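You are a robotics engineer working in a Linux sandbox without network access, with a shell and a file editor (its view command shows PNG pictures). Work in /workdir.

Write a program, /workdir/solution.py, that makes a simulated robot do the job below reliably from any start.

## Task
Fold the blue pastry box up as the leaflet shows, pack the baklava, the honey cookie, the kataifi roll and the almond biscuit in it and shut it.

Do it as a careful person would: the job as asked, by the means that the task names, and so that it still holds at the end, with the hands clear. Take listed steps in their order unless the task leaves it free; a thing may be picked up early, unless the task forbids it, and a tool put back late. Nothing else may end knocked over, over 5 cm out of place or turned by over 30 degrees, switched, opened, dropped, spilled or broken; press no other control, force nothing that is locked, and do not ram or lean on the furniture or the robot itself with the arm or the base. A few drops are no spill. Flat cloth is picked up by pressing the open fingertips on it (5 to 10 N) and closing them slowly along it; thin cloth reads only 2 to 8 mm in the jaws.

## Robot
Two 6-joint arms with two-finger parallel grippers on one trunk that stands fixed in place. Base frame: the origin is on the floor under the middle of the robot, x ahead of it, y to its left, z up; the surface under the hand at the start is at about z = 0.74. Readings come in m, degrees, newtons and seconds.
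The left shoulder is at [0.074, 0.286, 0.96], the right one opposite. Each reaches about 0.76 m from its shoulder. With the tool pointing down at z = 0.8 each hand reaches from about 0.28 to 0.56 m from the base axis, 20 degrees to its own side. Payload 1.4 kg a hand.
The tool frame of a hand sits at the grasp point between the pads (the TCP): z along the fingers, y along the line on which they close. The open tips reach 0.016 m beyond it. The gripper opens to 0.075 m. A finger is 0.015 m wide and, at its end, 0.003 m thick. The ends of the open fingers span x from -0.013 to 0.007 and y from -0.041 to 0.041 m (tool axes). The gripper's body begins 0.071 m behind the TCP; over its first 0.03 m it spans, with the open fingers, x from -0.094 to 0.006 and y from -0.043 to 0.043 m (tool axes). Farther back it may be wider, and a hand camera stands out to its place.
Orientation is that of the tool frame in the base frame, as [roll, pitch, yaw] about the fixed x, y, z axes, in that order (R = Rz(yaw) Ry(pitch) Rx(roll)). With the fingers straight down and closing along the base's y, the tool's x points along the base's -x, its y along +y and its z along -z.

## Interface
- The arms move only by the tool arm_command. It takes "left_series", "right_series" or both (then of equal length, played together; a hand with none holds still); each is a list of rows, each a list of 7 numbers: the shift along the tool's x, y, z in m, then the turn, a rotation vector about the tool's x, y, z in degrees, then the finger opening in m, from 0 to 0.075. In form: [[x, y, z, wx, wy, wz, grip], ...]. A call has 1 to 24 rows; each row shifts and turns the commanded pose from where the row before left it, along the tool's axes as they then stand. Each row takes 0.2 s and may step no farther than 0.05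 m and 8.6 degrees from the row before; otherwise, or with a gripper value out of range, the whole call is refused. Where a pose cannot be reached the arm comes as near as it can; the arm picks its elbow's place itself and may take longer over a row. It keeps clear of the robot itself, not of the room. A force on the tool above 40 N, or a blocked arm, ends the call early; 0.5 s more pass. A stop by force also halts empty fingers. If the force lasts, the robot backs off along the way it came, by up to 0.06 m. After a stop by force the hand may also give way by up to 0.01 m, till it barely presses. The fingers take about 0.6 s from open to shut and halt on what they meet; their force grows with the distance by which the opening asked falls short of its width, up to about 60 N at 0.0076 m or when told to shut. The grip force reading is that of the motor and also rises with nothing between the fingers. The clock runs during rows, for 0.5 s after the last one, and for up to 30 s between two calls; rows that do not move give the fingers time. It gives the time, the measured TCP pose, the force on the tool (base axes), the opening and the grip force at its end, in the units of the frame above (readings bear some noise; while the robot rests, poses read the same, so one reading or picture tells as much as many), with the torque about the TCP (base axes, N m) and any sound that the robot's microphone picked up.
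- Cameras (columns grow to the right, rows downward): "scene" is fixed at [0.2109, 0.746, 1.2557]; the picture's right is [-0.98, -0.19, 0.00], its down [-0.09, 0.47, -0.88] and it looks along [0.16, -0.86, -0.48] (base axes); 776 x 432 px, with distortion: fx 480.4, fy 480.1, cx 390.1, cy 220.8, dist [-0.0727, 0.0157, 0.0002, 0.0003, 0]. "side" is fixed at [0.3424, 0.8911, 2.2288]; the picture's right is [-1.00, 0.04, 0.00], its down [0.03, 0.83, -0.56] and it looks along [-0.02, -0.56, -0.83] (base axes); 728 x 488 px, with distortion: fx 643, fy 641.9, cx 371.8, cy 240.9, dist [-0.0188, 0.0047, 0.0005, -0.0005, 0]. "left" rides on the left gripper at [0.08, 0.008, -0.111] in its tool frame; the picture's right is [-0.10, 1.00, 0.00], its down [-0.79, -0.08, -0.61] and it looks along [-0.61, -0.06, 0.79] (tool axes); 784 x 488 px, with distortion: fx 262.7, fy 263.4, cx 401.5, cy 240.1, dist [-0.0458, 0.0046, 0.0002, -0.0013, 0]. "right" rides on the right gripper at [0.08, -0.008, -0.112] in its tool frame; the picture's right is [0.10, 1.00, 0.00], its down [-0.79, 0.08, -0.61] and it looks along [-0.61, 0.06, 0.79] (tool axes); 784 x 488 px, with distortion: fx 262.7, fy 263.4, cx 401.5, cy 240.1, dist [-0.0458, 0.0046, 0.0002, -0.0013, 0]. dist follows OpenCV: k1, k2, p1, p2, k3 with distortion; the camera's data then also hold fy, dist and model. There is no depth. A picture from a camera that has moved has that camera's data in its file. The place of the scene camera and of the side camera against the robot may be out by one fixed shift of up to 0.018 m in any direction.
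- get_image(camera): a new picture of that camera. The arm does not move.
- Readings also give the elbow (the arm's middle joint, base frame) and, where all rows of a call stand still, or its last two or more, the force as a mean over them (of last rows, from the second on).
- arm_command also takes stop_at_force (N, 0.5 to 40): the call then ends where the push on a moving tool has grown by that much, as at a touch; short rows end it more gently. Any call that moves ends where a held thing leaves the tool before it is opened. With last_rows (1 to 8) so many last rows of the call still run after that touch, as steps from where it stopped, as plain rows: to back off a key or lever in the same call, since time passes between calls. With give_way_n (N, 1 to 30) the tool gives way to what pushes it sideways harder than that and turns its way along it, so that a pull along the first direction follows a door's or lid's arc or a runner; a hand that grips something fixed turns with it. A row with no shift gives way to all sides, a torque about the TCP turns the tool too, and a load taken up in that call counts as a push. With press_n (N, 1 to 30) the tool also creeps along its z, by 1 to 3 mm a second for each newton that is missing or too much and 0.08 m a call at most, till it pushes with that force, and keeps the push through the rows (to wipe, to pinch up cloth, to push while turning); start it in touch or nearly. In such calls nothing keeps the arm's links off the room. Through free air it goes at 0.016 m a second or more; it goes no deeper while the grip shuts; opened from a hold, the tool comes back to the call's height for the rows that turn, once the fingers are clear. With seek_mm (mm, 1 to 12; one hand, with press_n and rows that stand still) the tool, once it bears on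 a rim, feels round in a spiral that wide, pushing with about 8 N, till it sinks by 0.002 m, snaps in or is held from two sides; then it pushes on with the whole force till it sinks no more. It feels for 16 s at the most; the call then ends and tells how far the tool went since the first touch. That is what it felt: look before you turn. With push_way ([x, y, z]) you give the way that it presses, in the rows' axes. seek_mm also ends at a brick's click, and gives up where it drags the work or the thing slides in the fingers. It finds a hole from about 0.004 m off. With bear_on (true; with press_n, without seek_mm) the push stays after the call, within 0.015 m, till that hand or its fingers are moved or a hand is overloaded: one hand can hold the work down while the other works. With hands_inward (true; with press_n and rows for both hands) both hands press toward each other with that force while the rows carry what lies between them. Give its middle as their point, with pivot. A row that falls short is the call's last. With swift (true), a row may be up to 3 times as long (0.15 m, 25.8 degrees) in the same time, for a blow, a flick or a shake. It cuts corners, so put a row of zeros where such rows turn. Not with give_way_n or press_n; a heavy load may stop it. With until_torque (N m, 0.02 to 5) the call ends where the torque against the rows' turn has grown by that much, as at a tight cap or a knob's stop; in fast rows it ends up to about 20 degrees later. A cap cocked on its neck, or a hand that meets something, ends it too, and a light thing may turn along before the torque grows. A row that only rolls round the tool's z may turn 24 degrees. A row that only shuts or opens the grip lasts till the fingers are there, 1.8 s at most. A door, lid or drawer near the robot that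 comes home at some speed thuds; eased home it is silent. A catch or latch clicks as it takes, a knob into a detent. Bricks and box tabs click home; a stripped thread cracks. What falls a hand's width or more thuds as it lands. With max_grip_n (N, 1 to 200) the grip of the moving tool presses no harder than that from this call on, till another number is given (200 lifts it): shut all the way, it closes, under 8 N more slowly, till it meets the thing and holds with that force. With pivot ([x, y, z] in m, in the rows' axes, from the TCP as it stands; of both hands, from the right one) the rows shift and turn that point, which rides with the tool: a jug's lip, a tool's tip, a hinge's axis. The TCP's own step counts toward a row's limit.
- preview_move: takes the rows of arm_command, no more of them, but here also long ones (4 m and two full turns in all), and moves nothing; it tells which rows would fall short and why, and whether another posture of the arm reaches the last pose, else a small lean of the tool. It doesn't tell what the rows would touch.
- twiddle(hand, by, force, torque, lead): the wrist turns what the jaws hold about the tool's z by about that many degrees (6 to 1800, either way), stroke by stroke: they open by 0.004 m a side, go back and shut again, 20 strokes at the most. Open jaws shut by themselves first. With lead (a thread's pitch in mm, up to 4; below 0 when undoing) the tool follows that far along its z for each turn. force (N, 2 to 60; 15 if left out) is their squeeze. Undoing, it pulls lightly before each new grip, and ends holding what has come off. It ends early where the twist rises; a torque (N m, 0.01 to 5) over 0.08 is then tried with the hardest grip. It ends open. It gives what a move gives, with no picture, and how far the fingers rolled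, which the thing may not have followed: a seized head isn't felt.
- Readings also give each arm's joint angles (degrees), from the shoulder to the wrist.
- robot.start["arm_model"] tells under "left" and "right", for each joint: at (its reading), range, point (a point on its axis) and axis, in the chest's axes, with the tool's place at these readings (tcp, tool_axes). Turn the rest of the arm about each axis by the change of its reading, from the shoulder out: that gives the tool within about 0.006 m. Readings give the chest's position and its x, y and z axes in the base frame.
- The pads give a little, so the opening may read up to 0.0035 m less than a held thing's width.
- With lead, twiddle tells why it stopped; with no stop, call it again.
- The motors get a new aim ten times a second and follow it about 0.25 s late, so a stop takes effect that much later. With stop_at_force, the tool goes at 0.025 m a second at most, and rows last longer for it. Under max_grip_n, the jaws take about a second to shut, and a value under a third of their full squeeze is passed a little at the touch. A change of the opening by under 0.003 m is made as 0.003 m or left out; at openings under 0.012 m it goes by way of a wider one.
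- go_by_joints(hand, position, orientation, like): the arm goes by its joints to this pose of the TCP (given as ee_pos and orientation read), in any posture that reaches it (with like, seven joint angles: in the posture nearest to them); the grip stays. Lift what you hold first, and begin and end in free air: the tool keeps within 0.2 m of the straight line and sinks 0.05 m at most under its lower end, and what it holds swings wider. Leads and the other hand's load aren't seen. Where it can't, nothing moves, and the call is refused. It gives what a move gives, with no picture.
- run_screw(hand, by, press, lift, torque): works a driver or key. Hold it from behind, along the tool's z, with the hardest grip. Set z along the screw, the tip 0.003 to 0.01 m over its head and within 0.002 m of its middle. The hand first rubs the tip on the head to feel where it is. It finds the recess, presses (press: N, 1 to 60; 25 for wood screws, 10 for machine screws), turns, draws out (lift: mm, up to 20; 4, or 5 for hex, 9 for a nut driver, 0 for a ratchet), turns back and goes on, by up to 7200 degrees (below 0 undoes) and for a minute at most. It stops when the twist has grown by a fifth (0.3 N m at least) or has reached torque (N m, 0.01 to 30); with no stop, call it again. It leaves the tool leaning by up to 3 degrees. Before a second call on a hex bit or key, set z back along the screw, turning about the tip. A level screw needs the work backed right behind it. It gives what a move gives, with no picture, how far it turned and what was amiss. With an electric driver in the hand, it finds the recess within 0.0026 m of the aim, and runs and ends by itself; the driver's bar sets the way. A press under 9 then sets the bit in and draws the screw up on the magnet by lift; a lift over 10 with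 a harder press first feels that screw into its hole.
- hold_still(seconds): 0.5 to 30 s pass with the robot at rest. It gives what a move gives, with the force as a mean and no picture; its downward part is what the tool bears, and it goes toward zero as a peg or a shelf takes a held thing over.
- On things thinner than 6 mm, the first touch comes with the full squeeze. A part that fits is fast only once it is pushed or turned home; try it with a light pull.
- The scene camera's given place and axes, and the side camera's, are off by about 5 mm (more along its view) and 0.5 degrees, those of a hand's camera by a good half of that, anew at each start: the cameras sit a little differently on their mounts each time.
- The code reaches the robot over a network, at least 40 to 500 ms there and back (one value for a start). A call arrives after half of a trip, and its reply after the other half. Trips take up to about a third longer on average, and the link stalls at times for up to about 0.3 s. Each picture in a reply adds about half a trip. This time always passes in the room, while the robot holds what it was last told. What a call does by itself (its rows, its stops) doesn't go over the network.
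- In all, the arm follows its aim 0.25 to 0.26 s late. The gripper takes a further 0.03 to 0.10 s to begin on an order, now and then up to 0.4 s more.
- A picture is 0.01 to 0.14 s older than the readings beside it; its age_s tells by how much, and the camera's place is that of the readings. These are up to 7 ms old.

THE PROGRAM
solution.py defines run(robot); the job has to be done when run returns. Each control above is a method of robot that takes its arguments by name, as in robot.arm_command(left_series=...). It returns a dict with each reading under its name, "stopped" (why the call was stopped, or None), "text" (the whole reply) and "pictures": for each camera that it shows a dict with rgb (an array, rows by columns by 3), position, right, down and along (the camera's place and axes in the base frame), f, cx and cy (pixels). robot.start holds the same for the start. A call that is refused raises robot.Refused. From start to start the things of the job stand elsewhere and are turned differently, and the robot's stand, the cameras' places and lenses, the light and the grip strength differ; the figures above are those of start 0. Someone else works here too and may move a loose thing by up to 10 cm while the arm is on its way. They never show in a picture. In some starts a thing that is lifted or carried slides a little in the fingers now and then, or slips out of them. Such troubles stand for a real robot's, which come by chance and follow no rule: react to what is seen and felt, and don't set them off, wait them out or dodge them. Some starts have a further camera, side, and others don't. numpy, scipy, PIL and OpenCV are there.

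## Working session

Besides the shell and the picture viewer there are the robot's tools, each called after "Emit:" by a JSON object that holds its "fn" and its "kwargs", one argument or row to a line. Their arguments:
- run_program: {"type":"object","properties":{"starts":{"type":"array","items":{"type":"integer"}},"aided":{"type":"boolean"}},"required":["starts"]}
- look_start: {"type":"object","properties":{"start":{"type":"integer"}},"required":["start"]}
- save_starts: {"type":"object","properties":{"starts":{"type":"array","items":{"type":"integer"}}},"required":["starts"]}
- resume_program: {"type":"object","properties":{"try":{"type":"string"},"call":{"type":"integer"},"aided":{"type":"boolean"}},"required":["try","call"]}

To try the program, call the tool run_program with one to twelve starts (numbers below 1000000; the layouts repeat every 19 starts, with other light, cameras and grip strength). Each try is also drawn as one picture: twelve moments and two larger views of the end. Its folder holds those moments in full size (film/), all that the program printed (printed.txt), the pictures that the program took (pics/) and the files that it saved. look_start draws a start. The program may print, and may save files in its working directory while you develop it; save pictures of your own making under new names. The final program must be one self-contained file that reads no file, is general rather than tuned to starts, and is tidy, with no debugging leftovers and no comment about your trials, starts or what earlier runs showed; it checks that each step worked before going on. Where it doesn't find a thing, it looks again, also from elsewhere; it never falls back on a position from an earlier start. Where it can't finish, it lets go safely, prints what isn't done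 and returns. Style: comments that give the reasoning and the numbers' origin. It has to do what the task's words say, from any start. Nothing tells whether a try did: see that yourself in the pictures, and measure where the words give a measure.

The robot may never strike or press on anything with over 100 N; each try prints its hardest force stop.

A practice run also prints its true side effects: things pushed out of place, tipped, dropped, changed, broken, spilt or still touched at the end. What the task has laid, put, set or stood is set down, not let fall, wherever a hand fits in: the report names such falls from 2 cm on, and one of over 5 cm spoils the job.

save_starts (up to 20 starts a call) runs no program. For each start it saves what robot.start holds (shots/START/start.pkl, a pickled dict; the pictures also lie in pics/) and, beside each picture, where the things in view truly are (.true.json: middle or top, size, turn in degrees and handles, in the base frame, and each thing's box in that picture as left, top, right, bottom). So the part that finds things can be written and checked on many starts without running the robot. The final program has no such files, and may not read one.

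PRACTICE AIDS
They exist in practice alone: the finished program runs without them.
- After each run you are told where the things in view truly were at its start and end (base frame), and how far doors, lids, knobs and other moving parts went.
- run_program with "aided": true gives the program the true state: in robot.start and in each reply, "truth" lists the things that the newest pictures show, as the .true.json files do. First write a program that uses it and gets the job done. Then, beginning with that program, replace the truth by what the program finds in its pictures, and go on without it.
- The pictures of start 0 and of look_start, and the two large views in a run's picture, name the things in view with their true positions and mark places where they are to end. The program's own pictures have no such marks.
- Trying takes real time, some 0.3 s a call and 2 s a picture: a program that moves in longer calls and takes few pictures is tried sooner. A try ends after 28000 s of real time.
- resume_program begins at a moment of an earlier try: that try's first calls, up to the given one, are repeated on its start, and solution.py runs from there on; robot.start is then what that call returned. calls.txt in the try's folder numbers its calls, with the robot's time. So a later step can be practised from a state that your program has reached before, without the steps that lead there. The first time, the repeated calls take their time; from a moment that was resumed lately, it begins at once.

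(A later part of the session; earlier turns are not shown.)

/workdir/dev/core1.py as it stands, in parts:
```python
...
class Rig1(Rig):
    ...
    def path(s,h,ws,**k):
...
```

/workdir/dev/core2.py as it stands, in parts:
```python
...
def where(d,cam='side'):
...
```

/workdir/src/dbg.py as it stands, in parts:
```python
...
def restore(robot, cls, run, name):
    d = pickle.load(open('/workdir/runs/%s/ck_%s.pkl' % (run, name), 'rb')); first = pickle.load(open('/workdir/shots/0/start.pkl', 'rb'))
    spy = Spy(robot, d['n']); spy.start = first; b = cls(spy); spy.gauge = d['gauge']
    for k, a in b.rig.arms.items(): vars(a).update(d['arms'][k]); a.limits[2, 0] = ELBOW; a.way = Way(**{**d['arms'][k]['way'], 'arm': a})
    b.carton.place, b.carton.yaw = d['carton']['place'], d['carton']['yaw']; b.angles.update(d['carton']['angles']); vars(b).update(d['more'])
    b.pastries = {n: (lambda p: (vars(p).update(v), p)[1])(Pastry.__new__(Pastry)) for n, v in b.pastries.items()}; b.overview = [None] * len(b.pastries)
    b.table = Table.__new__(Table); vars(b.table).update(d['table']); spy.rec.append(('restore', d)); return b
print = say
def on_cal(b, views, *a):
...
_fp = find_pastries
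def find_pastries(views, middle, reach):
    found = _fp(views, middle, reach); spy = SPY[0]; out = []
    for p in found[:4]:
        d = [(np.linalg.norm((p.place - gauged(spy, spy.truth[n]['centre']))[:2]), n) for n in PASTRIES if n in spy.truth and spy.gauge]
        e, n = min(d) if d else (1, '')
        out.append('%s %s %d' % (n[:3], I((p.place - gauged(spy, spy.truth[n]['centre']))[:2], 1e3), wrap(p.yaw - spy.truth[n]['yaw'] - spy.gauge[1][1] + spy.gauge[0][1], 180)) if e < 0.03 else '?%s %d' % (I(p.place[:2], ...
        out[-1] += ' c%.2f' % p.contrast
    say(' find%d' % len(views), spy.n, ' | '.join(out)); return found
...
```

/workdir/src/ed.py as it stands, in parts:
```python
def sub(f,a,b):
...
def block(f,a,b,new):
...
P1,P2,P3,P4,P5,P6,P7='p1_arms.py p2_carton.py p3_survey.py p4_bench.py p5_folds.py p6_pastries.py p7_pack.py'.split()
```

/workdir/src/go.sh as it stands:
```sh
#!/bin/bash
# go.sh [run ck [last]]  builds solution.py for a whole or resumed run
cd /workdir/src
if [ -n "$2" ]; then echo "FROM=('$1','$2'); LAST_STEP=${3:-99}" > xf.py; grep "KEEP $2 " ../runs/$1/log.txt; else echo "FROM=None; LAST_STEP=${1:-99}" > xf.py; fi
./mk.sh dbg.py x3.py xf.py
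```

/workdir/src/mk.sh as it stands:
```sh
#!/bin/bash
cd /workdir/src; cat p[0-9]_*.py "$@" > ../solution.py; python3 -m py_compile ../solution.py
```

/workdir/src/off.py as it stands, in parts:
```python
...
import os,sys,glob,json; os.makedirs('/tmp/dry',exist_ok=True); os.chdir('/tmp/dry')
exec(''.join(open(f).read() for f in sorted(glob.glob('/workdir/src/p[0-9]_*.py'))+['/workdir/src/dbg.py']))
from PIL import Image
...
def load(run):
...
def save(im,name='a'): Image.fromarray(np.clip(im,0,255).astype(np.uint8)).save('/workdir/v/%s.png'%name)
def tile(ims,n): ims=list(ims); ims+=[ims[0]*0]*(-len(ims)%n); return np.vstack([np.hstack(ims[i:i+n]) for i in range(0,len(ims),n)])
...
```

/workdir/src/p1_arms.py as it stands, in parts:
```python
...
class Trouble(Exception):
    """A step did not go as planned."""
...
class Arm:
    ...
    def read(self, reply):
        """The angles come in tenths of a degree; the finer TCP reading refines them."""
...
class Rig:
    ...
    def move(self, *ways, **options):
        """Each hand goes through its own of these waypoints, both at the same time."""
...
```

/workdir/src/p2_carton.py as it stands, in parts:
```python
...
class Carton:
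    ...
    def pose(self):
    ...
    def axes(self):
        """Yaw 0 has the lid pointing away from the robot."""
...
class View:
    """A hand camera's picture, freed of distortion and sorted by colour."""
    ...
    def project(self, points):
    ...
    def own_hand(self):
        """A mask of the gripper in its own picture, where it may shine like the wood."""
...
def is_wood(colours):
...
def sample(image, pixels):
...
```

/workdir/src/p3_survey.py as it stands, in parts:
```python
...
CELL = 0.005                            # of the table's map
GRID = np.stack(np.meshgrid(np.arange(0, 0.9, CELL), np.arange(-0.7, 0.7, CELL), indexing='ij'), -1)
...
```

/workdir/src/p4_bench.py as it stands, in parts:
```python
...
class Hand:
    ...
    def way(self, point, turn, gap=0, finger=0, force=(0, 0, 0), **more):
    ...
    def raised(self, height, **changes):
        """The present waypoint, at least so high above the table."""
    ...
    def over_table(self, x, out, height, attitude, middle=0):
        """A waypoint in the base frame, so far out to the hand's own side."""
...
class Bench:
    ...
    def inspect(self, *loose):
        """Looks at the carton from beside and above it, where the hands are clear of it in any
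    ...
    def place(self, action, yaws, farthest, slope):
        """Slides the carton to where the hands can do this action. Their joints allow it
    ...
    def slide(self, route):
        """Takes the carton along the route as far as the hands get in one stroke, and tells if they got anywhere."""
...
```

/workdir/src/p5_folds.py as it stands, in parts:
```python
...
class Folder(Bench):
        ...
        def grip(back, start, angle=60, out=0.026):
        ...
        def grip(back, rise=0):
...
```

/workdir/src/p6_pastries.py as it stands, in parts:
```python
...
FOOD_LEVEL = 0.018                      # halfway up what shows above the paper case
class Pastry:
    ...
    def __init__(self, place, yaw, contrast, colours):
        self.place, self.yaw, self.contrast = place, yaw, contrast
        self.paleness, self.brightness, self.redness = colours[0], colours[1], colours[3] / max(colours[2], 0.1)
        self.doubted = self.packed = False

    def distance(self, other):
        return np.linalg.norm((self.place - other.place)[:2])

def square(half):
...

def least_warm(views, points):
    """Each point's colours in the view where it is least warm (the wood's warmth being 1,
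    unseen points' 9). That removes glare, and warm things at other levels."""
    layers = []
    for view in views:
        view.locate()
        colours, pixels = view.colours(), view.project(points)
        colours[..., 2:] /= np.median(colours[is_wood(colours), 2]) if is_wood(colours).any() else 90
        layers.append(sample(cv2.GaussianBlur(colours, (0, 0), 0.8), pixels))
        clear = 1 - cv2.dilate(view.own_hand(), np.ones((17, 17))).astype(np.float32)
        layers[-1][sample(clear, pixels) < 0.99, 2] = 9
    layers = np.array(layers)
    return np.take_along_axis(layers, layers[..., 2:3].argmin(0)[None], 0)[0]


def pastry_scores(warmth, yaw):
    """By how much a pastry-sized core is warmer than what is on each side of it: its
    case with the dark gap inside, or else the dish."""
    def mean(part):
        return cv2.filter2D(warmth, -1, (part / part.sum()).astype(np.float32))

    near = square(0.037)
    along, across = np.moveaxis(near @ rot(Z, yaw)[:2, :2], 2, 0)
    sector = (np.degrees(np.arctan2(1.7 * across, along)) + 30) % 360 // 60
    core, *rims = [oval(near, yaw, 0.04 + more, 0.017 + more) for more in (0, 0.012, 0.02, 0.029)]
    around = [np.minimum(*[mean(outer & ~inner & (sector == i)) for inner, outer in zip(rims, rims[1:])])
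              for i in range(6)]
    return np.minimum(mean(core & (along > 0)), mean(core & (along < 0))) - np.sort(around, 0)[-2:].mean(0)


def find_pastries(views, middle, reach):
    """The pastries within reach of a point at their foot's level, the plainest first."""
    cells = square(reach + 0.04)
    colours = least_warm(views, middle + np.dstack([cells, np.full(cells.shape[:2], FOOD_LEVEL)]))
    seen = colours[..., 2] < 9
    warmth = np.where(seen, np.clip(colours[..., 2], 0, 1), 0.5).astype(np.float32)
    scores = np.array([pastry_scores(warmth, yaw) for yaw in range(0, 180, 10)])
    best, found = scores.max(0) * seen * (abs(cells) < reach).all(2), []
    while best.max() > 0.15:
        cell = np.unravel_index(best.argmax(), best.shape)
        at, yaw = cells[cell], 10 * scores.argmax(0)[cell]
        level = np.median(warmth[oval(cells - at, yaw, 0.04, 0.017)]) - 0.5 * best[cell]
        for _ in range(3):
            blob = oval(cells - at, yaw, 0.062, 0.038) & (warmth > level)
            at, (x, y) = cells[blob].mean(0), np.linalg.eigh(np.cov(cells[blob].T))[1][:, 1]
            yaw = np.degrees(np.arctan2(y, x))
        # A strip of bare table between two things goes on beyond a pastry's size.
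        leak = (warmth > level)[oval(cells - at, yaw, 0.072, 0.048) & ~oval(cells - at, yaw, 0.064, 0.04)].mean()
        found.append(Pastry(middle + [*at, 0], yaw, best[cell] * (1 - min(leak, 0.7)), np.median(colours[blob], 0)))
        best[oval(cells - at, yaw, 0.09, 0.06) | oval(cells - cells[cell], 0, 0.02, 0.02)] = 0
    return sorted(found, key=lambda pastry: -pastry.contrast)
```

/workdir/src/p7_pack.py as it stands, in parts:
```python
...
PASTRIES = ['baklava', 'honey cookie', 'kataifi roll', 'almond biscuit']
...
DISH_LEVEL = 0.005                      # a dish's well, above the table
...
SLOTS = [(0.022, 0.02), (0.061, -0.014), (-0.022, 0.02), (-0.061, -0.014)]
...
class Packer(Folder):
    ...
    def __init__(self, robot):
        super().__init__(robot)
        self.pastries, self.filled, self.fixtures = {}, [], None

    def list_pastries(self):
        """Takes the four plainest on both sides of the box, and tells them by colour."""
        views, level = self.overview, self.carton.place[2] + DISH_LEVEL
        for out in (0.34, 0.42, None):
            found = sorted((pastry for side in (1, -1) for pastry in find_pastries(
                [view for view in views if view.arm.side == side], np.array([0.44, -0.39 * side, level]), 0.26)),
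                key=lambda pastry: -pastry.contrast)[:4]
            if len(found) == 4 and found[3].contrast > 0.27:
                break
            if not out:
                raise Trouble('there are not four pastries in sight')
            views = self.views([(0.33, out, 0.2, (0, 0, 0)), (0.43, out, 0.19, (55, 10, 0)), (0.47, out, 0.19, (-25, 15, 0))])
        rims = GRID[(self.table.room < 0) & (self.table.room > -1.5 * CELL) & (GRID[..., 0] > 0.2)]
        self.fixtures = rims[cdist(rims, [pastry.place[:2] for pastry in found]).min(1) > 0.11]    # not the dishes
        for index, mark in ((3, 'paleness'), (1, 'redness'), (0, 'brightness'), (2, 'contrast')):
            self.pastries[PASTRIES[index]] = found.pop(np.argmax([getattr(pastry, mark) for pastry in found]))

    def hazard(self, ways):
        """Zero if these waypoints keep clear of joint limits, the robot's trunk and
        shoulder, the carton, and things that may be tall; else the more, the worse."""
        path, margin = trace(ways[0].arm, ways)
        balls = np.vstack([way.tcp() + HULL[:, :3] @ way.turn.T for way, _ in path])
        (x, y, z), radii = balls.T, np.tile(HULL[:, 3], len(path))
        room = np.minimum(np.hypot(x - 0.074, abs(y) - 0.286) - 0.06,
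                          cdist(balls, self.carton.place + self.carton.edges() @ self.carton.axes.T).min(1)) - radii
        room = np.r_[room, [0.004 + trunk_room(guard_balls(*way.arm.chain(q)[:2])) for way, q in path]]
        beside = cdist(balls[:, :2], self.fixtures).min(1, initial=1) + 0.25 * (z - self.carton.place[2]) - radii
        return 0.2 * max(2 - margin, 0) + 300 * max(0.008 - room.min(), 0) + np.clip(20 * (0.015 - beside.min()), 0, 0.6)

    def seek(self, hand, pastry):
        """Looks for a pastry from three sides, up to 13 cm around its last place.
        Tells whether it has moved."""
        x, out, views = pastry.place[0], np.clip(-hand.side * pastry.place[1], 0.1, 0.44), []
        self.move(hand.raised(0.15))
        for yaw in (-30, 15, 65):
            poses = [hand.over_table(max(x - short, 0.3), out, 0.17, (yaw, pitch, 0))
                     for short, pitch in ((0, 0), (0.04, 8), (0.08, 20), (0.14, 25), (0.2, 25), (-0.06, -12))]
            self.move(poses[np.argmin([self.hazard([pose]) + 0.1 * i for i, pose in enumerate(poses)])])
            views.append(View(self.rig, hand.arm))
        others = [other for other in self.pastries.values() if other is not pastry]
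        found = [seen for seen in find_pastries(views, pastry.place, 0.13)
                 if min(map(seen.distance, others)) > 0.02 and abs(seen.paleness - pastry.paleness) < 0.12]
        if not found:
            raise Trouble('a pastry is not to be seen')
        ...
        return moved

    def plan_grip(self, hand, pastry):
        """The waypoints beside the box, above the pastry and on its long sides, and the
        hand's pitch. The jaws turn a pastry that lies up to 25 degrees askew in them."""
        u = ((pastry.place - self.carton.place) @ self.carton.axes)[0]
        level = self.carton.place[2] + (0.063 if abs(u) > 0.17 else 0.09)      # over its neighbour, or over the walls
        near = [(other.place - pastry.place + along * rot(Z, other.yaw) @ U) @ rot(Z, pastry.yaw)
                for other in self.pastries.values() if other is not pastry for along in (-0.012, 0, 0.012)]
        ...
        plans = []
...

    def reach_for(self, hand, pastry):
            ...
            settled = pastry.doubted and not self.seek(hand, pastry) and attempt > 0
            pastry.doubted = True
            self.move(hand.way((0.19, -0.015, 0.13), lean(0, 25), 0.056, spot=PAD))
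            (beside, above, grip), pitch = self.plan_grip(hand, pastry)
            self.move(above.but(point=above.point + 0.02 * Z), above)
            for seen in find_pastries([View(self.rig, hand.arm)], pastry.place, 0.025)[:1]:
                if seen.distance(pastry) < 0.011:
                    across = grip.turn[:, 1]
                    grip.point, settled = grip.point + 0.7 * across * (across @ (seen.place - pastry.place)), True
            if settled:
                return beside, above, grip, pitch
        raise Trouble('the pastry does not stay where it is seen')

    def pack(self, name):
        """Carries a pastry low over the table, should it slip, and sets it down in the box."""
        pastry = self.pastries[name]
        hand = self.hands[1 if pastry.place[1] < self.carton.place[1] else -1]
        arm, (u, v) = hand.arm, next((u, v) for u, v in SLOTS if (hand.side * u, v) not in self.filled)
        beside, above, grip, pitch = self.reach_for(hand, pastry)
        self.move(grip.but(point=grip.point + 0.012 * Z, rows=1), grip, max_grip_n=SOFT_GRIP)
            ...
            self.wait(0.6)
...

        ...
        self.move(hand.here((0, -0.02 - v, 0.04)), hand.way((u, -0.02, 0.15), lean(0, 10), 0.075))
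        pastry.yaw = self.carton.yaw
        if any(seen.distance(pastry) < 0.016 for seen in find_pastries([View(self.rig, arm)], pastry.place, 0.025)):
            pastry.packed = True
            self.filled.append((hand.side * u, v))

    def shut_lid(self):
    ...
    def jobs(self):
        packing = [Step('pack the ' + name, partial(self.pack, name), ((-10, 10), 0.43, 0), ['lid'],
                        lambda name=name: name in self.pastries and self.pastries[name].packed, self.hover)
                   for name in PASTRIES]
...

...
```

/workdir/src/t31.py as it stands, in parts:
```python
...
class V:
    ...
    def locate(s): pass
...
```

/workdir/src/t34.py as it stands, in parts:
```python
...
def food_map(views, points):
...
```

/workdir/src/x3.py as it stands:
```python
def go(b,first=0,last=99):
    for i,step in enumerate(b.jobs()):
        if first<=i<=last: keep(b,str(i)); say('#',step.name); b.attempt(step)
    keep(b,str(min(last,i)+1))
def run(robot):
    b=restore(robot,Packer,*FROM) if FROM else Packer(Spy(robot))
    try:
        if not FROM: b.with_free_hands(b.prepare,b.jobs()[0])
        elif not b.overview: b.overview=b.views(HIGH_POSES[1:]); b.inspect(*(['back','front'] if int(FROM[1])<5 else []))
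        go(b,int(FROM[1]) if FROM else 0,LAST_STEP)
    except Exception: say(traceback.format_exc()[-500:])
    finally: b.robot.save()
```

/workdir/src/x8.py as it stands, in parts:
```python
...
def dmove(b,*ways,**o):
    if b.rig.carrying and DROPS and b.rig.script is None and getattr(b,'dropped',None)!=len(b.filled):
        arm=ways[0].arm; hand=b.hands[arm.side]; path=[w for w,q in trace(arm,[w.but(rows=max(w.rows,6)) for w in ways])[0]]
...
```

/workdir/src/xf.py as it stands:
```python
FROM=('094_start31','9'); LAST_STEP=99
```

```bash
cd /workdir/src; cat ed.py; cat > /tmp/e.py <<'EOF'
import sys; sys.path.insert(0,'/workdir/src')
from ed import *
s=open(P6).read()
a=s.index('def least_warm'); b=s.index('def pastry_scores')
s=s[:a]+'''def food_map(views, points, anywhere):
    """How much like food each point looks (9 if unseen) and its colours, from the view in
    which it least does. That removes glare, and things at other levels.

    On the grey dishes, all that is warm is food. On the table only its tint tells: the
    brown pastries have 1.3 to 1.7 times the wood's, the bright almond biscuit 0.45 times."""
    layers = []
    for view in views:
        view.locate()
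        colours, pixels = view.colours(), view.project(points)
        wood = np.median(colours[is_wood(colours)], 0) if is_wood(colours).any() else (-0.25, 1, 90)
        food = np.clip(colours[..., 2] / wood[2], 0, 1)
        if anywhere:
            tint = colours[..., 0] / wood[0]
            pale = np.interp(tint, [0.22, 0.38, 0.55, 0.8], [0, 1, 1, 0]) * np.interp(colours[..., 1], [0.8, 1.1], [0, 1])
            food = 0.4 * food + 0.6 * np.maximum(pale, np.interp(tint, [1.03, 1.28], [0, 1]))
        layers.append(sample(cv2.GaussianBlur(np.dstack([food, colours]).astype(np.float32), (0, 0), 0.8), pixels))
        clear = 1 - cv2.dilate(view.own_hand(), np.ones((17, 17))).astype(np.float32)
        layers[-1][sample(clear, pixels) < 0.99, 0] = 9
    layers = np.array(layers)
    least = np.take_along_axis(layers, layers[..., :1].argmin(0)[None], 0)[0]
    return least[..., 0], least[..., 1:]


'''+s[b:]
open(P6,'w').write(s)
sub(P6,'''def pastry_scores(warmth, yaw):
    """By how much a pastry-sized core is warmer than what is on each side of it: its
    case with the dark gap inside, or else the dish."""''','''def pastry_scores(food, yaw):
    """By how much a pastry-sized core is more like food than what is on each side of it:
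    its case with the dark gap inside, or else the dish."""''')
sub(P6,'cv2.filter2D(warmth,','cv2.filter2D(food,')
sub(P6,'def find_pastries(views, middle, reach):','def find_pastries(views, middle, reach, anywhere=True):')
sub(P6,'''    colours = least_warm(views, middle + np.dstack([cells, np.full(cells.shape[:2], FOOD_LEVEL)]))
    seen = colours[..., 2] < 9
    warmth = np.where(seen, np.clip(colours[..., 2], 0, 1), 0.5).astype(np.float32)
''','''    food, colours = food_map(views, middle + np.dstack([cells, np.full(cells.shape[:2], FOOD_LEVEL)]), anywhere)
    seen = food < 9
    food = np.where(seen, food, 0.5).astype(np.float32)
''')
s=open(P6).read(); a=s.index('def find_pastries'); s=s[:a]+s[a:].replace('warmth','food'); open(P6,'w').write(s)
sub(P6,'''        self.paleness, self.brightness, self.redness = colours[0], colours[1], colours[3] / max(colours[2], 0.1)
        self.doubted = self.packed = False

    def distance(self, other):
''','''        self.pale = colours[0] > -0.22                  # the brown ones read -0.33, the almond biscuit -0.12
        self.brightness, self.redness = colours[1], colours[3] / max(colours[2], 10)
        self.doubted, self.slot = False, None           # the slot is its (u, v) once it is in the box

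    def distance(self, other):
''')
sub(P7,'''        self.pastries, self.filled, self.fixtures = {}, [], None''','''        self.pastries, self.fixtures = {}, None''')
block(P7,'    def list_pastries','    def hazard','''    def list_pastries(self):
        """Takes the plainest pale one and three brown ones on the dishes, and tells these by colour."""
        views, level = self.overview, self.carton.place[2] + DISH_LEVEL
        for out in (0.34, 0.42, None):
            seen = sorted((pastry for side in (1, -1) for pastry in find_pastries(
                [view for view in views if view.arm.side == side], np.array([0.44, -0.39 * side, level]), 0.26, False)),
                key=lambda pastry: -pastry.contrast)
            found = ([pastry for pastry in seen if not pastry.pale and pastry.contrast > 0.42][:3]
                     + [pastry for pastry in seen if pastry.pale and pastry.contrast > 0.28][:1])
            if len(found) == 4:
                break
            if not out:
                raise Trouble('there are not four pastries in sight')
            views = self.views([(0.33, out, 0.2, (0, 0, 0)), (0.43, out, 0.19, (55, 10, 0)), (0.47, out, 0.19, (-25, 15, 0))])
        rims = GRID[(self.table.room < 0) & (self.table.room > -1.5 * CELL) & (GRID[..., 0] > 0.2)]
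        self.fixtures = rims[cdist(rims, [pastry.place[:2] for pastry in found]).min(1) > 0.11]    # not the dishes
        for index, mark in ((3, 'pale'), (1, 'redness'), (0, 'brightness'), (2, 'contrast')):
            self.pastries[PASTRIES[index]] = found.pop(np.argmax([getattr(pastry, mark) for pastry in found]))

''')
sub(P7,'''        found = [seen for seen in find_pastries(views, pastry.place, 0.13)
                 if min(map(seen.distance, others)) > 0.02 and abs(seen.paleness - pastry.paleness) < 0.12]
''','''        found = sorted((seen for seen in find_pastries(views, pastry.place, 0.13)
                        if seen.contrast > 0.35 and min(map(seen.distance, others)) > 0.02),
                       key=lambda seen: 0.2 * (seen.pale != pastry.pale) - seen.contrast)
''')
sub(P7,'''        pastry = self.pastries[name]
        hand = self.hands[1 if pastry.place[1] < self.carton.place[1] else -1]
        arm, (u, v) = hand.arm, next((u, v) for u, v in SLOTS if (hand.side * u, v) not in self.filled)
''','''        pastry, carton, taken = self.pastries[name], self.carton, []
        for other in self.pastries.values():
            if other.slot:              # it has gone along with the box
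                other.place[:2], other.yaw = (carton.place + carton.axes @ [*other.slot, 0])[:2], carton.yaw
                taken.append(other.slot)
        hand = self.hands[1 if pastry.place[1] < carton.place[1] else -1]
        arm, (u, v) = hand.arm, next((u, v) for u, v in SLOTS if (hand.side * u, v) not in taken)
''')
sub(P7,'''            pastry.packed = True
            self.filled.append((hand.side * u, v))
''','''            pastry.slot = hand.side * u, v
''')
sub(P7,'''        pastry.yaw = self.carton.yaw
''','''        pastry.yaw = carton.yaw
''')
sub(P7,'self.pastries[name].packed','self.pastries[name].slot')
sub('/workdir/src/dbg.py','''def find_pastries(views, middle, reach):
    found = _fp(views, middle, reach);''','''def find_pastries(views, *a):
    found = _fp(views, *a);''')
sub('/workdir/src/dbg.py',"b.overview = [None] * len(b.pastries)","""b.overview = [None] * len(b.pastries)
    for p in b.pastries.values():
        if not hasattr(p, 'pale'): p.pale, p.slot = p.paleness > -0.22, None""")
EOF
python3 /tmp/e.py; sed -i 's/len(b.filled)/sum(bool(p.slot) for p in b.pastries.values())/g' x8.py
cat > t37.py <<'EOF'
from t31 import *
import off
for f in sorted(glob.glob('/workdir/v/finds_*.pkl')):
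    d=[d for d in pickle.load(open(f,'rb')) if d['kind']=='list'][0]
    vs=[V({**v,'rgb':cv2.imdecode(v['rgb'],1)}) for v in d['views']]
    F=[f for s in(1,-1) for f in off._fp([v for v in vs if v.side==s],np.array([0.44,-0.39*s,d['level']]),0.26,False)]
    o=[]
    for f in F:
        e,n=min((np.linalg.norm((f.place-t[0])[:2]),n) for n,t in d['truth'].items())
        if e<0.012 or f.contrast>0.2: o.append('%s%s%.2f'%(n[0] if e<0.012 else '?','P' if f.pale else ' ',f.contrast)+(' r%.2f b%.2f'%(f.redness,f.brightness) if e<0.012 and not f.pale else ''))
    print(d['run'][1:3],d['run'][9:],*sorted(o))
EOF
python3 t37.py
```

```text
def sub(f,a,b):
    s=open(f).read(); assert s.count(a)==1,(f,a[:60],s.count(a)); open(f,'w').write(s.replace(a,b))
def block(f,a,b,new):
    s=open(f).read(); i=s.index(a); j=s.index(b,i+1) if b else len(s); open(f,'w').write(s[:i]+new+s[j:])
P1,P2,P3,P4,P5,P6,P7='p1_arms.py p2_carton.py p3_survey.py p4_bench.py p5_folds.py p6_pastries.py p7_pack.py'.split()
90 0 aP0.37 b 0.83 r0.51 b0.99 h 0.82 r0.61 b0.72 k 0.72 r0.51 b0.68
90 18 ? 0.27 ?P0.27 aP0.22 b 0.74 r0.53 b0.96 h 0.75 r0.64 b0.67 k 0.52 r0.53 b0.68
90 4 aP0.45 b 0.70 r0.52 b1.01 h 0.74 r0.62 b0.70 k 0.78 r0.50 b0.67
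91 1 aP0.20 b 0.66 r0.51 b0.94 h 0.20 r0.62 b0.54
91 2 aP0.38 b 0.57 r0.52 b0.98 h 0.75 r0.63 b0.72
91 4 aP0.46 b 0.71 r0.51 b1.00 h 0.76 r0.62 b0.69 k 0.77 r0.49 b0.67
91 6 ? 0.28 aP0.43 b 0.73 r0.52 b0.98 h 0.72 r0.62 b0.63 k 0.67 r0.52 b0.72
92 0 ? 0.21 ?P0.32 aP0.45 b 0.83 r0.51 b0.89 h 0.83 r0.60 b0.67 k 0.75 r0.50 b0.65
92 19 ?P0.30 aP0.49 b 0.82 r0.52 b0.91 h 0.79 r0.61 b0.62 k 0.71 r0.51 b0.63
92 9 aP0.46 b 0.79 r0.53 b0.91 h 0.78 r0.62 b0.67 k 0.61 r0.51 b0.60
93 22 aP0.40 b 0.53 r0.51 b0.83 h 0.66 r0.63 b0.60 k 0.57 r0.53 b0.57
93 24 ? 0.22 aP0.39 b 0.71 r0.48 b0.86 h 0.79 r0.63 b0.66 k 0.62 r0.49 b0.60
93 26 ? 0.39 aP0.41 b 0.88 r0.48 b0.87 h 0.86 r0.61 b0.63 k 0.53 r0.50 b0.54
93 27 aP0.42 b 0.67 r0.52 b0.91 h 0.70 r0.62 b0.67 k 0.61 r0.52 b0.62
93 28 aP0.46 b 0.86 r0.47 b0.90 h 0.84 r0.57 b0.66 k 0.61 r0.51 b0.63
93 29 aP0.35 b 0.85 r0.50 b0.86 h 0.87 r0.62 b0.62 k 0.59 r0.52 b0.58
94 30 ? 0.21 ?P0.21 aP0.47 b 0.89 r0.49 b0.93 h 0.79 r0.60 b0.65 k 0.81 r0.49 b0.71
94 31 aP0.34 b 0.79 r0.51 b0.90 h 0.79 r0.63 b0.67 k 0.60 r0.50 b0.58
94 33 aP0.50 b 0.80 r0.51 b0.88 h 0.74 r0.62 b0.66 k 0.73 r0.52 b0.66
94 34 aP0.40 b 0.72 r0.53 b0.95 h 0.79 r0.62 b0.69 k 0.64 r0.51 b0.61
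94 35 aP0.46 b 0.61 r0.52 b0.83 h 0.72 r0.62 b0.61 k 0.75 r0.46 b0.68
94 43 ? 0.22 aP0.39 b 0.64 r0.50 b0.87 h 0.63 r0.63 b0.67 k 0.59 r0.49 b0.61
```

```bash
cd /workdir/src; cat > /tmp/e.py <<'EOF'
import sys; sys.path.insert(0,'/workdir/src')
from ed import *
sub(P7,'''            seen = sorted((pastry for side in (1, -1) for pastry in find_pastries(
                [view for view in views if view.arm.side == side], np.array([0.44, -0.39 * side, level]), 0.26, False)),
                key=lambda pastry: -pastry.contrast)
''','''            seen = [pastry for side in (1, -1) for pastry in find_pastries(
                [view for view in views if view.arm.side == side], np.array([0.44, -0.39 * side, level]), 0.26, False)]
            seen = sorted(seen, key=lambda pastry: -pastry.contrast - 0.2 * any(       # two share a dish
                0.02 < pastry.distance(other) < 0.1 and other.contrast > 0.42 for other in seen))
''')
EOF
python3 /tmp/e.py; ./go.sh 093_start29 9; echo "DROPS=[0.27,0.128,0.175,0.064]" >> xf.py; ./mk.sh dbg.py x3.py xf.py x8.py
```

```text
KEEP 9 308 t=556
```

Emit:
{"fn": "resume_program", "kwargs": {
  "try": "093_start29",
  "call": 308,
  "aided": true
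}}

```text
start 29: the program ran to its end; ended at 838 s after 194 calls; force stops 1, the hardest at 40 N; side effects: sweet honey cookie was dropped, not set down; honey cookie was let fall 7 cm into its place; picture: runs/102_start29/film.png
truly, at the start (base frame, m): blue pastry box middle [0.402, -0.079, 0.741], turned -103.0 degrees; baklava middle [0.374, 0.339, 0.759], turned -45.0 degrees; blue pastry box inside top [0.406, -0.08, 0.742], turned -103.0 degrees; honey cookie middle [0.432, 0.389, 0.759], turned -52.0 degrees; kataifi roll middle [0.513, -0.35, 0.759], turned -148.0 degrees; almond biscuit middle [0.559, -0.41, 0.759], turned -141.0 degrees; blue pastry box right front ear middle [0.299, -0.18, 0.741], turned to -0.0 degrees (shut 90.0, open 0.0); blue pastry box right outer wall middle [0.373, -0.202, 0.741], turned to 0.0 degrees (shut 90.0, open 0.0); blue pastry box right wall top middle [0.367, -0.229, 0.741], turned to 0.0 degrees (shut 90.0, open 0.0); blue pastry box left front ear middle [0.354, 0.057, 0.741], turned to -0.0 degrees (shut 90.0, open 0.0); blue pastry box front wall middle [0.325, -0.062, 0.741], turned to 0.0 degrees (shut 90.0, open 0.0); blue pastry box right inner wall middle [0.361, -0.255, 0.741], turned to 0.0 degrees (shut 90.0, open 0.0); blue pastry box right back ear middle [0.449, -0.215, 0.741], turned to 0.0 degrees (shut 90.0, open 0.0); blue pastry box left wall top middle [0.436, 0.07, 0.741], turned to 0.0 degrees (shut 90.0, open 0.0); blue pastry box left outer wall middle [0.43, 0.044, 0.741], turned to 0.0 degrees (shut 90.0, open 0.0); blue pastry box left inner wall middle [0.442, 0.096, 0.741], turned to 0.0 degrees (shut 90.0, open 0.0)
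truly, at the end (base frame, m): blue pastry box middle [0.422, -0.013, 0.741], turned -85.0 degrees; baklava middle [0.43, 0.066, 0.756], turned 5.0 degrees; blue pastry box inside top [0.426, -0.013, 0.742], turned -85.0 degrees; honey cookie middle [0.381, 0.144, 0.754], turned 6.0 degrees; kataifi roll middle [0.513, -0.35, 0.759], turned -148.0 degrees; almond biscuit middle [0.559, -0.41, 0.759], turned -141.0 degrees; blue pastry box right wall top middle [0.43, -0.111, 0.791], turned to 88.2 degrees (shut 90.0, open 0.0); blue pastry box right lid wing middle [0.493, -0.099, 0.848], turned to 94.0 degrees (shut 90.0, open 0.0); blue pastry box left wall top middle [0.414, 0.085, 0.791], turned to 94.7 degrees (shut 90.0, open 0.0); blue pastry box left lid wing middle [0.479, 0.082, 0.848], turned to 98.1 degrees (shut 90.0, open 0.0); blue pastry box right outer wall middle [0.43, -0.114, 0.766], turned to 89.4 degrees (shut 90.0, open 0.0); blue pastry box right inner wall middle [0.429, -0.109, 0.767], turned to 91.0 degrees (shut 90.0, open 0.0); blue pastry box left outer wall middle [0.414, 0.088, 0.766], turned to 89.5 degrees (shut 90.0, open 0.0); blue pastry box left inner wall middle [0.414, 0.083, 0.766], turned to 85.7 degrees (shut 90.0, open 0.0); blue pastry box right back ear middle [0.46, -0.109, 0.765], turned to 89.5 degrees (shut 90.0, open 0.0); blue pastry box front wall middle [0.368, -0.017, 0.766], turned to 89.9 degrees (shut 90.0, open 0.0)
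truly, parts that move: blue pastry box right front ear turns from 90 (shut) to 0 (open) degrees: -0 at the start, -0 to 89.5 on the way, 89.5 at the end; blue pastry box right outer wall turns from 90 (shut) to 0 (open) degrees: 0 at the start, 0 to 89.5 on the way, 89.4 at the end; blue pastry box right wall top turns from 90 (shut) to 0 (open) degrees: 0 at the start, 0 to 88.4 on the way, 88.2 at the end; blue pastry box left front ear turns from 90 (shut) to 0 (open) degrees: -0 at the start, -0 to 90.2 on the way, 89.5 at the end; blue pastry box front wall turns from 90 (shut) to 0 (open) degrees: 0 at the start, 0 to 89.9 on the way, 89.9 at the end; blue pastry box right inner wall turns from 90 (shut) to 0 (open) degrees: 0 at the start, 0 to 91.1 on the way, 91 at the end; blue pastry box right back ear turns from 90 (shut) to 0 (open) degrees: 0 at the start, 0 to 89.5 on the way, 89.5 at the end; blue pastry box left wall top turns from 90 (shut) to 0 (open) degrees: 0 at the start, 0 to 94.7 on the way, 94.7 at the end
```

```bash
cd /workdir/runs; cut -c1-170 102_start29/log.txt | grep -v "^ look" | head -70
```

```text
KEEP 9 308 t=556
# pack the baklava
 plan [382, 333] yaw -52 tool -52 pitch 28 gap 56 haz 0.00
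 find1 311 bak [-3, -6] -57 c0.29
 DROP at [-268, -21, 63]
Trouble: dev drop
  truth bak [-271, -19, 24] -30 t0 hon [-389, 34, 19] -53 t0 kat [352, 94, 19] 30 t0 alm [413, 138, 19] 37 t0
 find3 337 hon [-2, 0] 1 c0.96 | bak [3, -2] 0 c0.56
 plan [392, 260] yaw -29 tool -29 pitch 28 gap 56 haz 0.00
 find1 340 bak [7, -7] -9 c0.22
 find1 350 bak [-1, -2] 0 c0.94
 in box baklava [-23, 18, 16] -1 0
  truth bak [-23, 18, 16] 0 t0 hon [-389, 34, 19] -53 t0 kat [352, 94, 19] 30 t0 alm [413, 138, 19] 37 t0
KEEP 10 359 t=627
# pack the honey cookie
 plan [439, 379] yaw -51 tool -51 pitch 28 gap 56 haz 0.00
 find1 362 hon [0, 1] -2 c0.89
 DROP at [-120, -10, 92]
Trouble: dev drop
  truth bak [-23, 18, 16] 0 t0 hon [-124, -14, 14] 0 t0 kat [352, 94, 19] 30 t0 alm [413, 138, 19] 37 t0
 find3 389 bak [-1, -1] -1 c0.96 | hon [-2, 1] -1 c0.73
 plan [394, 117] yaw -1 tool -1 pitch 28 gap 56 haz 0.00
 find1 392 hon [-7, 0] 0 c0.62
Trouble: the honey cookie is not in the fingers
  truth bak [-79, 18, 16] 0 t0 hon [-177, -52, 14] -2 t0 kat [331, 10, 19] 23 t0 alm [396, 47, 19] 30 t0
 slid 7 to [390, 0] 0.0 goal [390, 0, 0]
  truth bak [-79, 19, 16] 0 t0 hon [-137, -5, 14] 5 t0 kat [359, 121, 19] 31 t0 alm [419, 166, 19] 38 t0
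 find3 424 bak [-1, -5] 0 c0.85 | hon [-1, 0] -4 c0.75
 plan [409, 73] yaw -1 tool 24 pitch 36 gap 55 haz 0.00
 find1 427 bak [1, -1] 7 c0.67
  STOP 433 stopped in row 3 (left hand): the force on the tool passed its limit at 40 N (the readings are from after the 
Trouble: a move was stopped
  truth bak [-76, 19, 16] 0 t0 hon [-157, -30, 14] 4 t0 kat [341, 85, 19] 30 t0 alm [403, 129, 19] 37 t0
 find3 449 bak [-2, -3] 0 c0.87 | hon [-1, 0] -4 c0.73
 plan [434, 54] yaw 0 tool 25 pitch 36 gap 52 haz 0.00
 find1 452 bak [3, 0] 8 c0.69
Trouble: the honey cookie is not in the fingers
  truth bak [-78, 16, 16] -1 t0 hon [-172, -35, 14] -1 t0 kat [335, 33, 19] 24 t0 alm [400, 71, 19] 31 t0
 slid 5 to [390, 0] 0.0 goal [390, 0, 0]
  truth bak [-77, 17, 16] -1 t0 hon [-138, -5, 14] 5 t0 kat [358, 121, 19] 31 t0 alm [418, 166, 19] 38 t0
 find3 484 bak [-1, -4] 0 c0.83 | hon [-1, 0] -2 c0.72
 plan [407, 71] yaw -1 tool 24 pitch 36 gap 52 haz 0.00
 find1 487 bak [2, -1] 6 c0.69
Trouble: the honey cookie is not in the fingers
  truth bak [-78, 14, 16] 0 t0 hon [-160, -28, 14] 1 t0 kat [343, 63, 19] 27 t0 alm [407, 104, 19] 34 t0
back (most recent call last):
  File "solution.py", line 2001, in run
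    go(b,int(FROM[1]) if FROM else 0,LAST_STEP)
    ~~^^^^^^^^^^^^^^^^^^^^^^^^^^^^^^^^^^^^^^^^^
  File "solution.py", line 1994, in go
    if first<=i<=last: keep(b,str(i)); say('#',step.name); b.attempt(step)
                                                           ~~~~~~~~~^^^^^^
  File "solution.py", line 1548, in attempt
    raise Trouble('it did not take in five tries')
<run_path>.Trouble: it did not take in five tries
```

```bash
cd /workdir/src; cat > t38.py <<'EOF'
from t31 import *
import off
ims=[]
for run,ns in (('093_start29',(311,)),('094_start30',(370,414,424)),('091_start1',(345,429)),('093_start26',(397,418))):
  for d in pickle.load(open('/workdir/v/finds_%s.pkl'%run,'rb')):
    if d['n'] in ns and d['kind']=='one':
        v=[V({**v,'rgb':cv2.imdecode(v['rgb'],1)}) for v in d['views']]; n=[p for p in PASTRIES if p[:3]==d['line'].split()[2][:3]][0]; p=np.r_[d['truth'][n][0][:2],d['level']]
        cells=square(0.06); pts=p+np.dstack([cells,np.full(cells.shape[:2],FOOD_LEVEL)]); f,c=food_map(v,pts,True)
        ims.append(cv2.resize(np.hstack([sample(v[0].rgb,v[0].project(pts)),np.dstack([np.where(f<9,f*255,100)]*3)]).astype(np.float32),None,fx=3,fy=3,interpolation=0))
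save(tile(ims,4))
EOF
python3 t38.py
```

```text
(no output)
```

View /workdir/v/a.png

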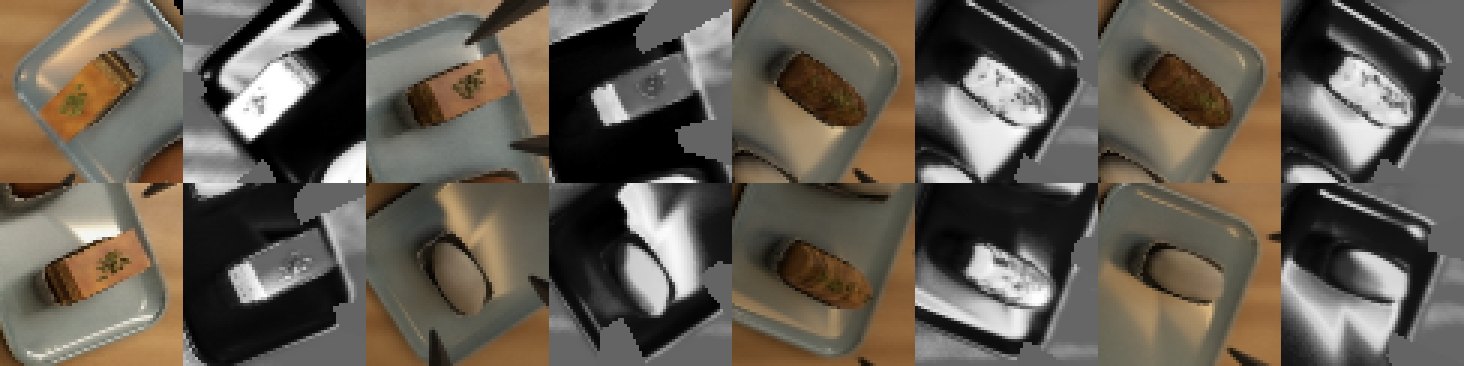

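```bash
cd /workdir/src; cat > /tmp/e.py <<'EOF'
import sys; sys.path.insert(0,'/workdir/src')
from ed import *
sub(P6,'def find_pastries(views, middle, reach, anywhere=True):','def find_pastries(views, middle, reach, anywhere=False):')
sub(P7,"level]), 0.26, False)]","level]), 0.26)]")
block(P7,'    def seek','    def plan_grip','''    def in_carton(self, pastry):
        return (pastry.place - self.carton.place) @ self.carton.axes

    def seek(self, hand, pastry):
        """Looks for a pastry from three sides, up to 13 cm around its last place. One in
        the box may be a packed one, so it comes last. Tells whether it has moved."""
        x, out, views = pastry.place[0], np.clip(-hand.side * pastry.place[1], 0.1, 0.44), []
        self.move(hand.raised(0.15))
        for yaw in (-30, 15, 65):
            poses = [hand.over_table(max(x - short, 0.3), out, 0.17, (yaw, pitch, 0))
                     for short, pitch in ((0, 0), (0.04, 8), (0.08, 20), (0.14, 25), (0.2, 25), (-0.06, -12))]
            self.move(poses[np.argmin([self.hazard([pose]) + 0.1 * i for i, pose in enumerate(poses)])])
            views.append(View(self.rig, hand.arm))
        others = [other for other in self.pastries.values() if other is not pastry]
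        found = [seen for seen in find_pastries(views, pastry.place, 0.13, anywhere=True)
                 if seen.contrast > 0.35 and min(map(seen.distance, others)) > 0.02]
        if not found:
            raise Trouble('a pastry is not to be seen')
        best = max(found, key=lambda seen: seen.contrast - 0.2 * (seen.pale != pastry.pale)
                   - 0.4 * (abs(self.in_carton(seen)[:2]) < (0.1, 0.05)).all())
        moved, pastry.place, pastry.yaw = pastry.distance(best) > 0.007, best.place, best.yaw
        return moved

    def make_room(self, pastry):
        """If a pastry lies too near an end wall for a finger, the box is drawn away from it."""
        u, v, _ = self.in_carton(pastry)
        if 0.1 < abs(u) < 0.15 and abs(v) < 0.09:
            away = -0.01 * np.sign(u) * self.carton.axes[:, 0] * [1, 1, 0]
            self.slide([self.carton.pose() + i * away for i in range(1, int(100 * (0.175 - abs(u))) + 1)])
            self.inspect('lid')

''')
sub(P7,'''        u = ((pastry.place - self.carton.place) @ self.carton.axes)[0]
        level = self.carton.place[2] + (0.063 if abs(u) > 0.17 else 0.09)      # over its neighbour, or over the walls
''','''        level = self.carton.place[2] + (0.063 if abs(self.in_carton(pastry)[0]) > 0.17 else 0.09)  # over its neighbour or a wall
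''')
sub(P7,'''            pastry.doubted = True
            self.move(hand.way((0.19''','''            pastry.doubted = True
            self.make_room(pastry)
            self.move(hand.way((0.19''')
sub(P7,'''            for seen in find_pastries([View(self.rig, hand.arm)], pastry.place, 0.025)[:1]:
                if seen.distance(pastry) < 0.011:
                    across = grip.turn[:, 1]
                    grip.point, settled = grip.point + 0.7 * across * (across @ (seen.place - pastry.place)), True
            if settled:
''','''            views, across = [View(self.rig, hand.arm)], grip.turn[:, 1]
            shifts = [across @ (seen.place - pastry.place) for anywhere in (False, True)
                      for seen in find_pastries(views, pastry.place, 0.025, anywhere)[:1] if seen.distance(pastry) < 0.011]
            if settled or shifts:
                grip.point = grip.point + 0.7 * sum(shifts[:1]) * across
''')
sub(P7,'''        pastry, carton, taken = self.pastries[name], self.carton, []
        for other in self.pastries.values():
            if other.slot:              # it has gone along with the box
                other.place[:2], other.yaw = (carton.place + carton.axes @ [*other.slot, 0])[:2], carton.yaw
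                taken.append(other.slot)
''','''        pastry, carton, taken = self.pastries[name], self.carton, []
        for other in self.pastries.values():
            if other.slot:              # it has gone along with the box
                other.place[:2], other.yaw = (carton.place + carton.axes @ [*other.slot, 0])[:2], carton.yaw
                taken.append(other.slot)
''')
sub('/workdir/src/dbg.py','''def find_pastries(views, *a):
    found = _fp(views, *a);''','''def find_pastries(views, *a, **k):
    found = _fp(views, *a, **k);''')
EOF
python3 /tmp/e.py; ./go.sh 093_start29 9; echo "DROPS=[0.27,0.128,0.175,0.064]" >> xf.py; ./mk.sh dbg.py x3.py xf.py x8.py
```

```text
KEEP 9 308 t=556
```

Emit:
{"fn": "resume_program", "kwargs": {
  "try": "093_start29",
  "call": 308,
  "aided": true
}}

```text
start 29: the program ran to its end; ended at 990 s after 289 calls; force stops 0; side effects: sweet almond biscuit was dropped, not set down; almond biscuit was let fall 6 cm into its place; picture: runs/103_start29/film.png
truly, at the start (base frame, m): blue pastry box middle [0.402, -0.079, 0.741], turned -103.0 degrees; baklava middle [0.374, 0.339, 0.759], turned -45.0 degrees; blue pastry box inside top [0.406, -0.08, 0.742], turned -103.0 degrees; honey cookie middle [0.432, 0.389, 0.759], turned -52.0 degrees; kataifi roll middle [0.513, -0.35, 0.759], turned -148.0 degrees; almond biscuit middle [0.559, -0.41, 0.759], turned -141.0 degrees; blue pastry box right front ear middle [0.299, -0.18, 0.741], turned to -0.0 degrees (shut 90.0, open 0.0); blue pastry box right outer wall middle [0.373, -0.202, 0.741], turned to 0.0 degrees (shut 90.0, open 0.0); blue pastry box right wall top middle [0.367, -0.229, 0.741], turned to 0.0 degrees (shut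 90.0, open 0.0); blue pastry box left front ear middle [0.354, 0.057, 0.741], turned to -0.0 degrees (shut 90.0, open 0.0); blue pastry box front wall middle [0.325, -0.062, 0.741], turned to 0.0 degrees (shut 90.0, open 0.0); blue pastry box right inner wall middle [0.361, -0.255, 0.741], turned to 0.0 degrees (shut 90.0, open 0.0); blue pastry box right back ear middle [0.449, -0.215, 0.741], turned to 0.0 degrees (shut 90.0, open 0.0); blue pastry box left wall top middle [0.436, 0.07, 0.741], turned to 0.0 degrees (shut 90.0, open 0.0); blue pastry box left outer wall middle [0.43, 0.044, 0.741], turned to 0.0 degrees (shut 90.0, open 0.0); blue pastry box left inner wall middle [0.442, 0.096, 0.741], turned to 0.0 degrees (shut 90.0, open 0.0)
truly, at the end (base frame, m): blue pastry box middle [0.387, 0.003, 0.741], turned -90.0 degrees; baklava middle [0.407, 0.029, 0.756], turned 1.0 degrees; honey cookie middle [0.382, 0.073, 0.756], turned -1.0 degrees; kataifi roll middle [0.411, -0.016, 0.756], turned 179.0 degrees; almond biscuit middle [0.374, -0.063, 0.756], turned 177.0 degrees; blue pastry box right wall top middle [0.387, -0.096, 0.791], turned to 93.4 degrees (shut 90.0, open 0.0); blue pastry box left wall top middle [0.386, 0.101, 0.791], turned to 89.0 degrees (shut 90.0, open 0.0); blue pastry box right outer wall middle [0.387, -0.098, 0.766], turned to 89.5 degrees (shut 90.0, open 0.0); blue pastry box right lid wing middle [0.386, -0.088, 0.771], turned to 94.7 degrees (shut 90.0, open 0.0); blue pastry box left outer wall middle [0.386, 0.104, 0.766], turned to 89.5 degrees (shut 90.0, open 0.0); blue pastry box right inner wall middle [0.387, -0.093, 0.766], turned to 86.3 degrees (shut 90.0, open 0.0); blue pastry box left lid wing middle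 [0.385, 0.093, 0.771], turned to 96.9 degrees (shut 90.0, open 0.0); blue pastry box left inner wall middle [0.386, 0.099, 0.767], turned to 90.2 degrees (shut 90.0, open 0.0); blue pastry box lid middle [0.387, 0.003, 0.789], turned to 90.9 degrees (shut 90.0, open 0.0); blue pastry box front wall middle [0.333, 0.003, 0.766], turned to 89.2 degrees (shut 90.0, open 0.0); blue pastry box tuck flap middle [0.335, 0.002, 0.765], turned to 88.6 degrees (shut 90.0, open 0.0)
truly, parts that move: blue pastry box right front ear turns from 90 (shut) to 0 (open) degrees: -0 at the start, -0 to 90.1 on the way, 89.5 at the end; blue pastry box right outer wall turns from 90 (shut) to 0 (open) degrees: 0 at the start, 0 to 90.5 on the way, 89.5 at the end; blue pastry box right wall top turns from 90 (shut) to 0 (open) degrees: 0 at the start, 0 to 93.9 on the way, 93.4 at the end; blue pastry box left front ear turns from 90 (shut) to 0 (open) degrees: -0 at the start, -0 to 91.1 on the way, 89.5 at the end; blue pastry box front wall turns from 90 (shut) to 0 (open) degrees: 0 at the start, 0 to 89.9 on the way, 89.2 at the end; blue pastry box right inner wall turns from 90 (shut) to 0 (open) degrees: 0 at the start, 0 to 91.1 on the way, 86.3 at the end; blue pastry box right back ear turns from 90 (shut) to 0 (open) degrees: 0 at the start, 0 to 90.1 on the way, 89.5 at the end; blue pastry box left wall top turns from 90 (shut) to 0 (open) degrees: 0 at the start, 0 to 89.1 on the way, 89 at the end
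```

```bash
cd /workdir/runs; cut -c1-150 103_start29/log.txt | grep -v "^ look" | grep -v "^ plan"| head -70
```

```text
KEEP 9 308 t=556
# pack the baklava
 find1 311 bak [5, -6] 0 c0.32
 find1 311 bak [6, -6] -1 c0.32
 DROP at [-268, -21, 63]
Trouble: dev drop
  truth bak [-270, -18, 24] -30 t0 hon [-389, 34, 19] -53 t0 kat [352, 94, 19] 30 t0 alm [413, 138, 19] 37 t0
 find3 336 hon [-2, 0] 2 c0.96 | bak [3, -2] 0 c0.56
 find1 339 
 find1 339 bak [19, -13] 4 c0.25
 find3 346 hon [-3, 0] 2 c0.96 | bak [2, -1] 1 c0.56
 find1 349 
 find1 349 bak [16, -12] 4 c0.26
 find1 358 bak [0, -1] 0 c0.87
 in box baklava [-25, 18, 16] -1 0
  truth bak [-25, 18, 16] 0 t0 hon [-389, 34, 19] -53 t0 kat [352, 94, 19] 30 t0 alm [413, 138, 19] 37 t0
KEEP 10 367 t=646
# pack the honey cookie
 find1 370 hon [0, 0] 1 c0.81
 find1 370 hon [0, 0] -3 c0.91
 DROP at [-120, -10, 92]
Trouble: dev drop
  truth bak [-25, 18, 16] 0 t0 hon [-124, -13, 14] 0 t0 kat [352, 94, 19] 30 t0 alm [413, 138, 19] 37 t0
 find3 397 bak [-1, 0] -2 c0.96 | hon [-3, 1] -3 c0.72
 slid 4 to [412, -48] 0.5286993534638214 goal [412, -48, 1]
  truth bak [-24, 17, 16] -1 t0 hon [-159, -9, 14] 0 t0 kat [318, 93, 19] 29 t0 alm [379, 137, 19] 36 t0
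 find1 410 hon [5, 3] -1 c0.09
 find1 410 hon [-8, 0] 0 c0.60
 find1 420 hon [-2, -2] 5 c0.64
 in box honey cookie [-66, -7, 16] 0 0
  truth bak [-23, 19, 16] 2 t0 hon [-66, -8, 16] 0 t0 kat [317, 99, 19] 30 t0 alm [378, 144, 19] 37 t0
KEEP 11 429 t=734
# pack the kataifi roll
 find1 432 kat [0, 3] 0 c0.39
 find1 432 kat [-1, 0] -5 c0.48
 DROP at [170, -15, 63]
Trouble: dev drop
  truth bak [-23, 19, 16] 2 t0 hon [-66, -8, 16] 0 t0 kat [174, -19, 14] 0 t0 alm [378, 144, 19] 37 t0
 find3 457 kat [-1, 0] 0 c0.59
 find1 460 
 find1 460 kat [-7, -1] -2 c0.30
 find1 470 kat [-4, 1] 0 c0.87
 in box kataifi roll [24, 17, 16] 1 0
  truth bak [-23, 19, 16] 2 t0 hon [-66, -8, 16] 0 t0 kat [24, 17, 16] 0 t0 alm [378, 144, 19] 37 t0
KEEP 12 479 t=804
# pack the almond biscuit
 find1 482 alm [7, 11] 7 c0.15
 find1 482 alm [5, 13] 17 c0.34
 find3 489 alm [-1, 4] -5 c0.71
 find1 492 alm [5, 3] -7 c0.29
 find1 492 alm [4, 6] -8 c0.58
 DROP at [61, 0, 92]
Trouble: dev drop
  truth bak [-23, 19, 16] 2 t0 hon [-66, -8, 16] 0 t0 kat [24, 17, 16] 0 t0 alm [71, -2, 16] 0 t0
 find3 518 bak [-1, 0] 0 c0.87 | kat [-2, -1] 2 c0.78 | alm [0, 4] -1 c0.74 | hon [-1, -4] 12 c0.72
 find1 521 alm [2, 3] -7 c0.47
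 find1 521 alm [2, 4] -5 c0.76
 find1 530 alm [1, 2] -10 c0.36
 in box almond biscuit [56, -4, 16] -1 0
  truth bak [-25, 20, 16] 2 t0 hon [-68, -6, 16] 0 t0 kat [22, 20, 16] 0 t0 alm [56, -4, 16] 0 t0
 find3 546 bak [-1, -1] 2 c0.91 | hon [-2, -3] 10 c0.78 | kat [-3, -1] 0 c0.69 | alm [0, 4] 1 c0.60
 find1 549 alm [3, 4] -21 c0.33
 find1 549 alm [2, 6] -11 c0.54
 find1 558 alm [3, 3] -11 c0.40
 in box almond biscuit [66, -14, 16] -3 0
  truth bak [-25, 21, 16] 1 t0 hon [-70, -4, 16] 0 t0 kat [18, 26, 16] 0 t0 alm [66, -14, 16] -2 t0
KEEP 13 567 t=933
# shut the lid
 slid 5 to [390, 0] 0.0 goal [390, 0, 0]
  truth bak [-26, 20, 16] 0 t0 hon [-70, -5, 16] 0 t0 kat [18, 24, 16] -1 t0 alm [65, -13, 16] -3 t0
```

```bash
cd /workdir/src; ./go.sh; mkdir -p ../bak2; cp p[0-9]_*.py ../bak2/
```

```text
(no output)
```

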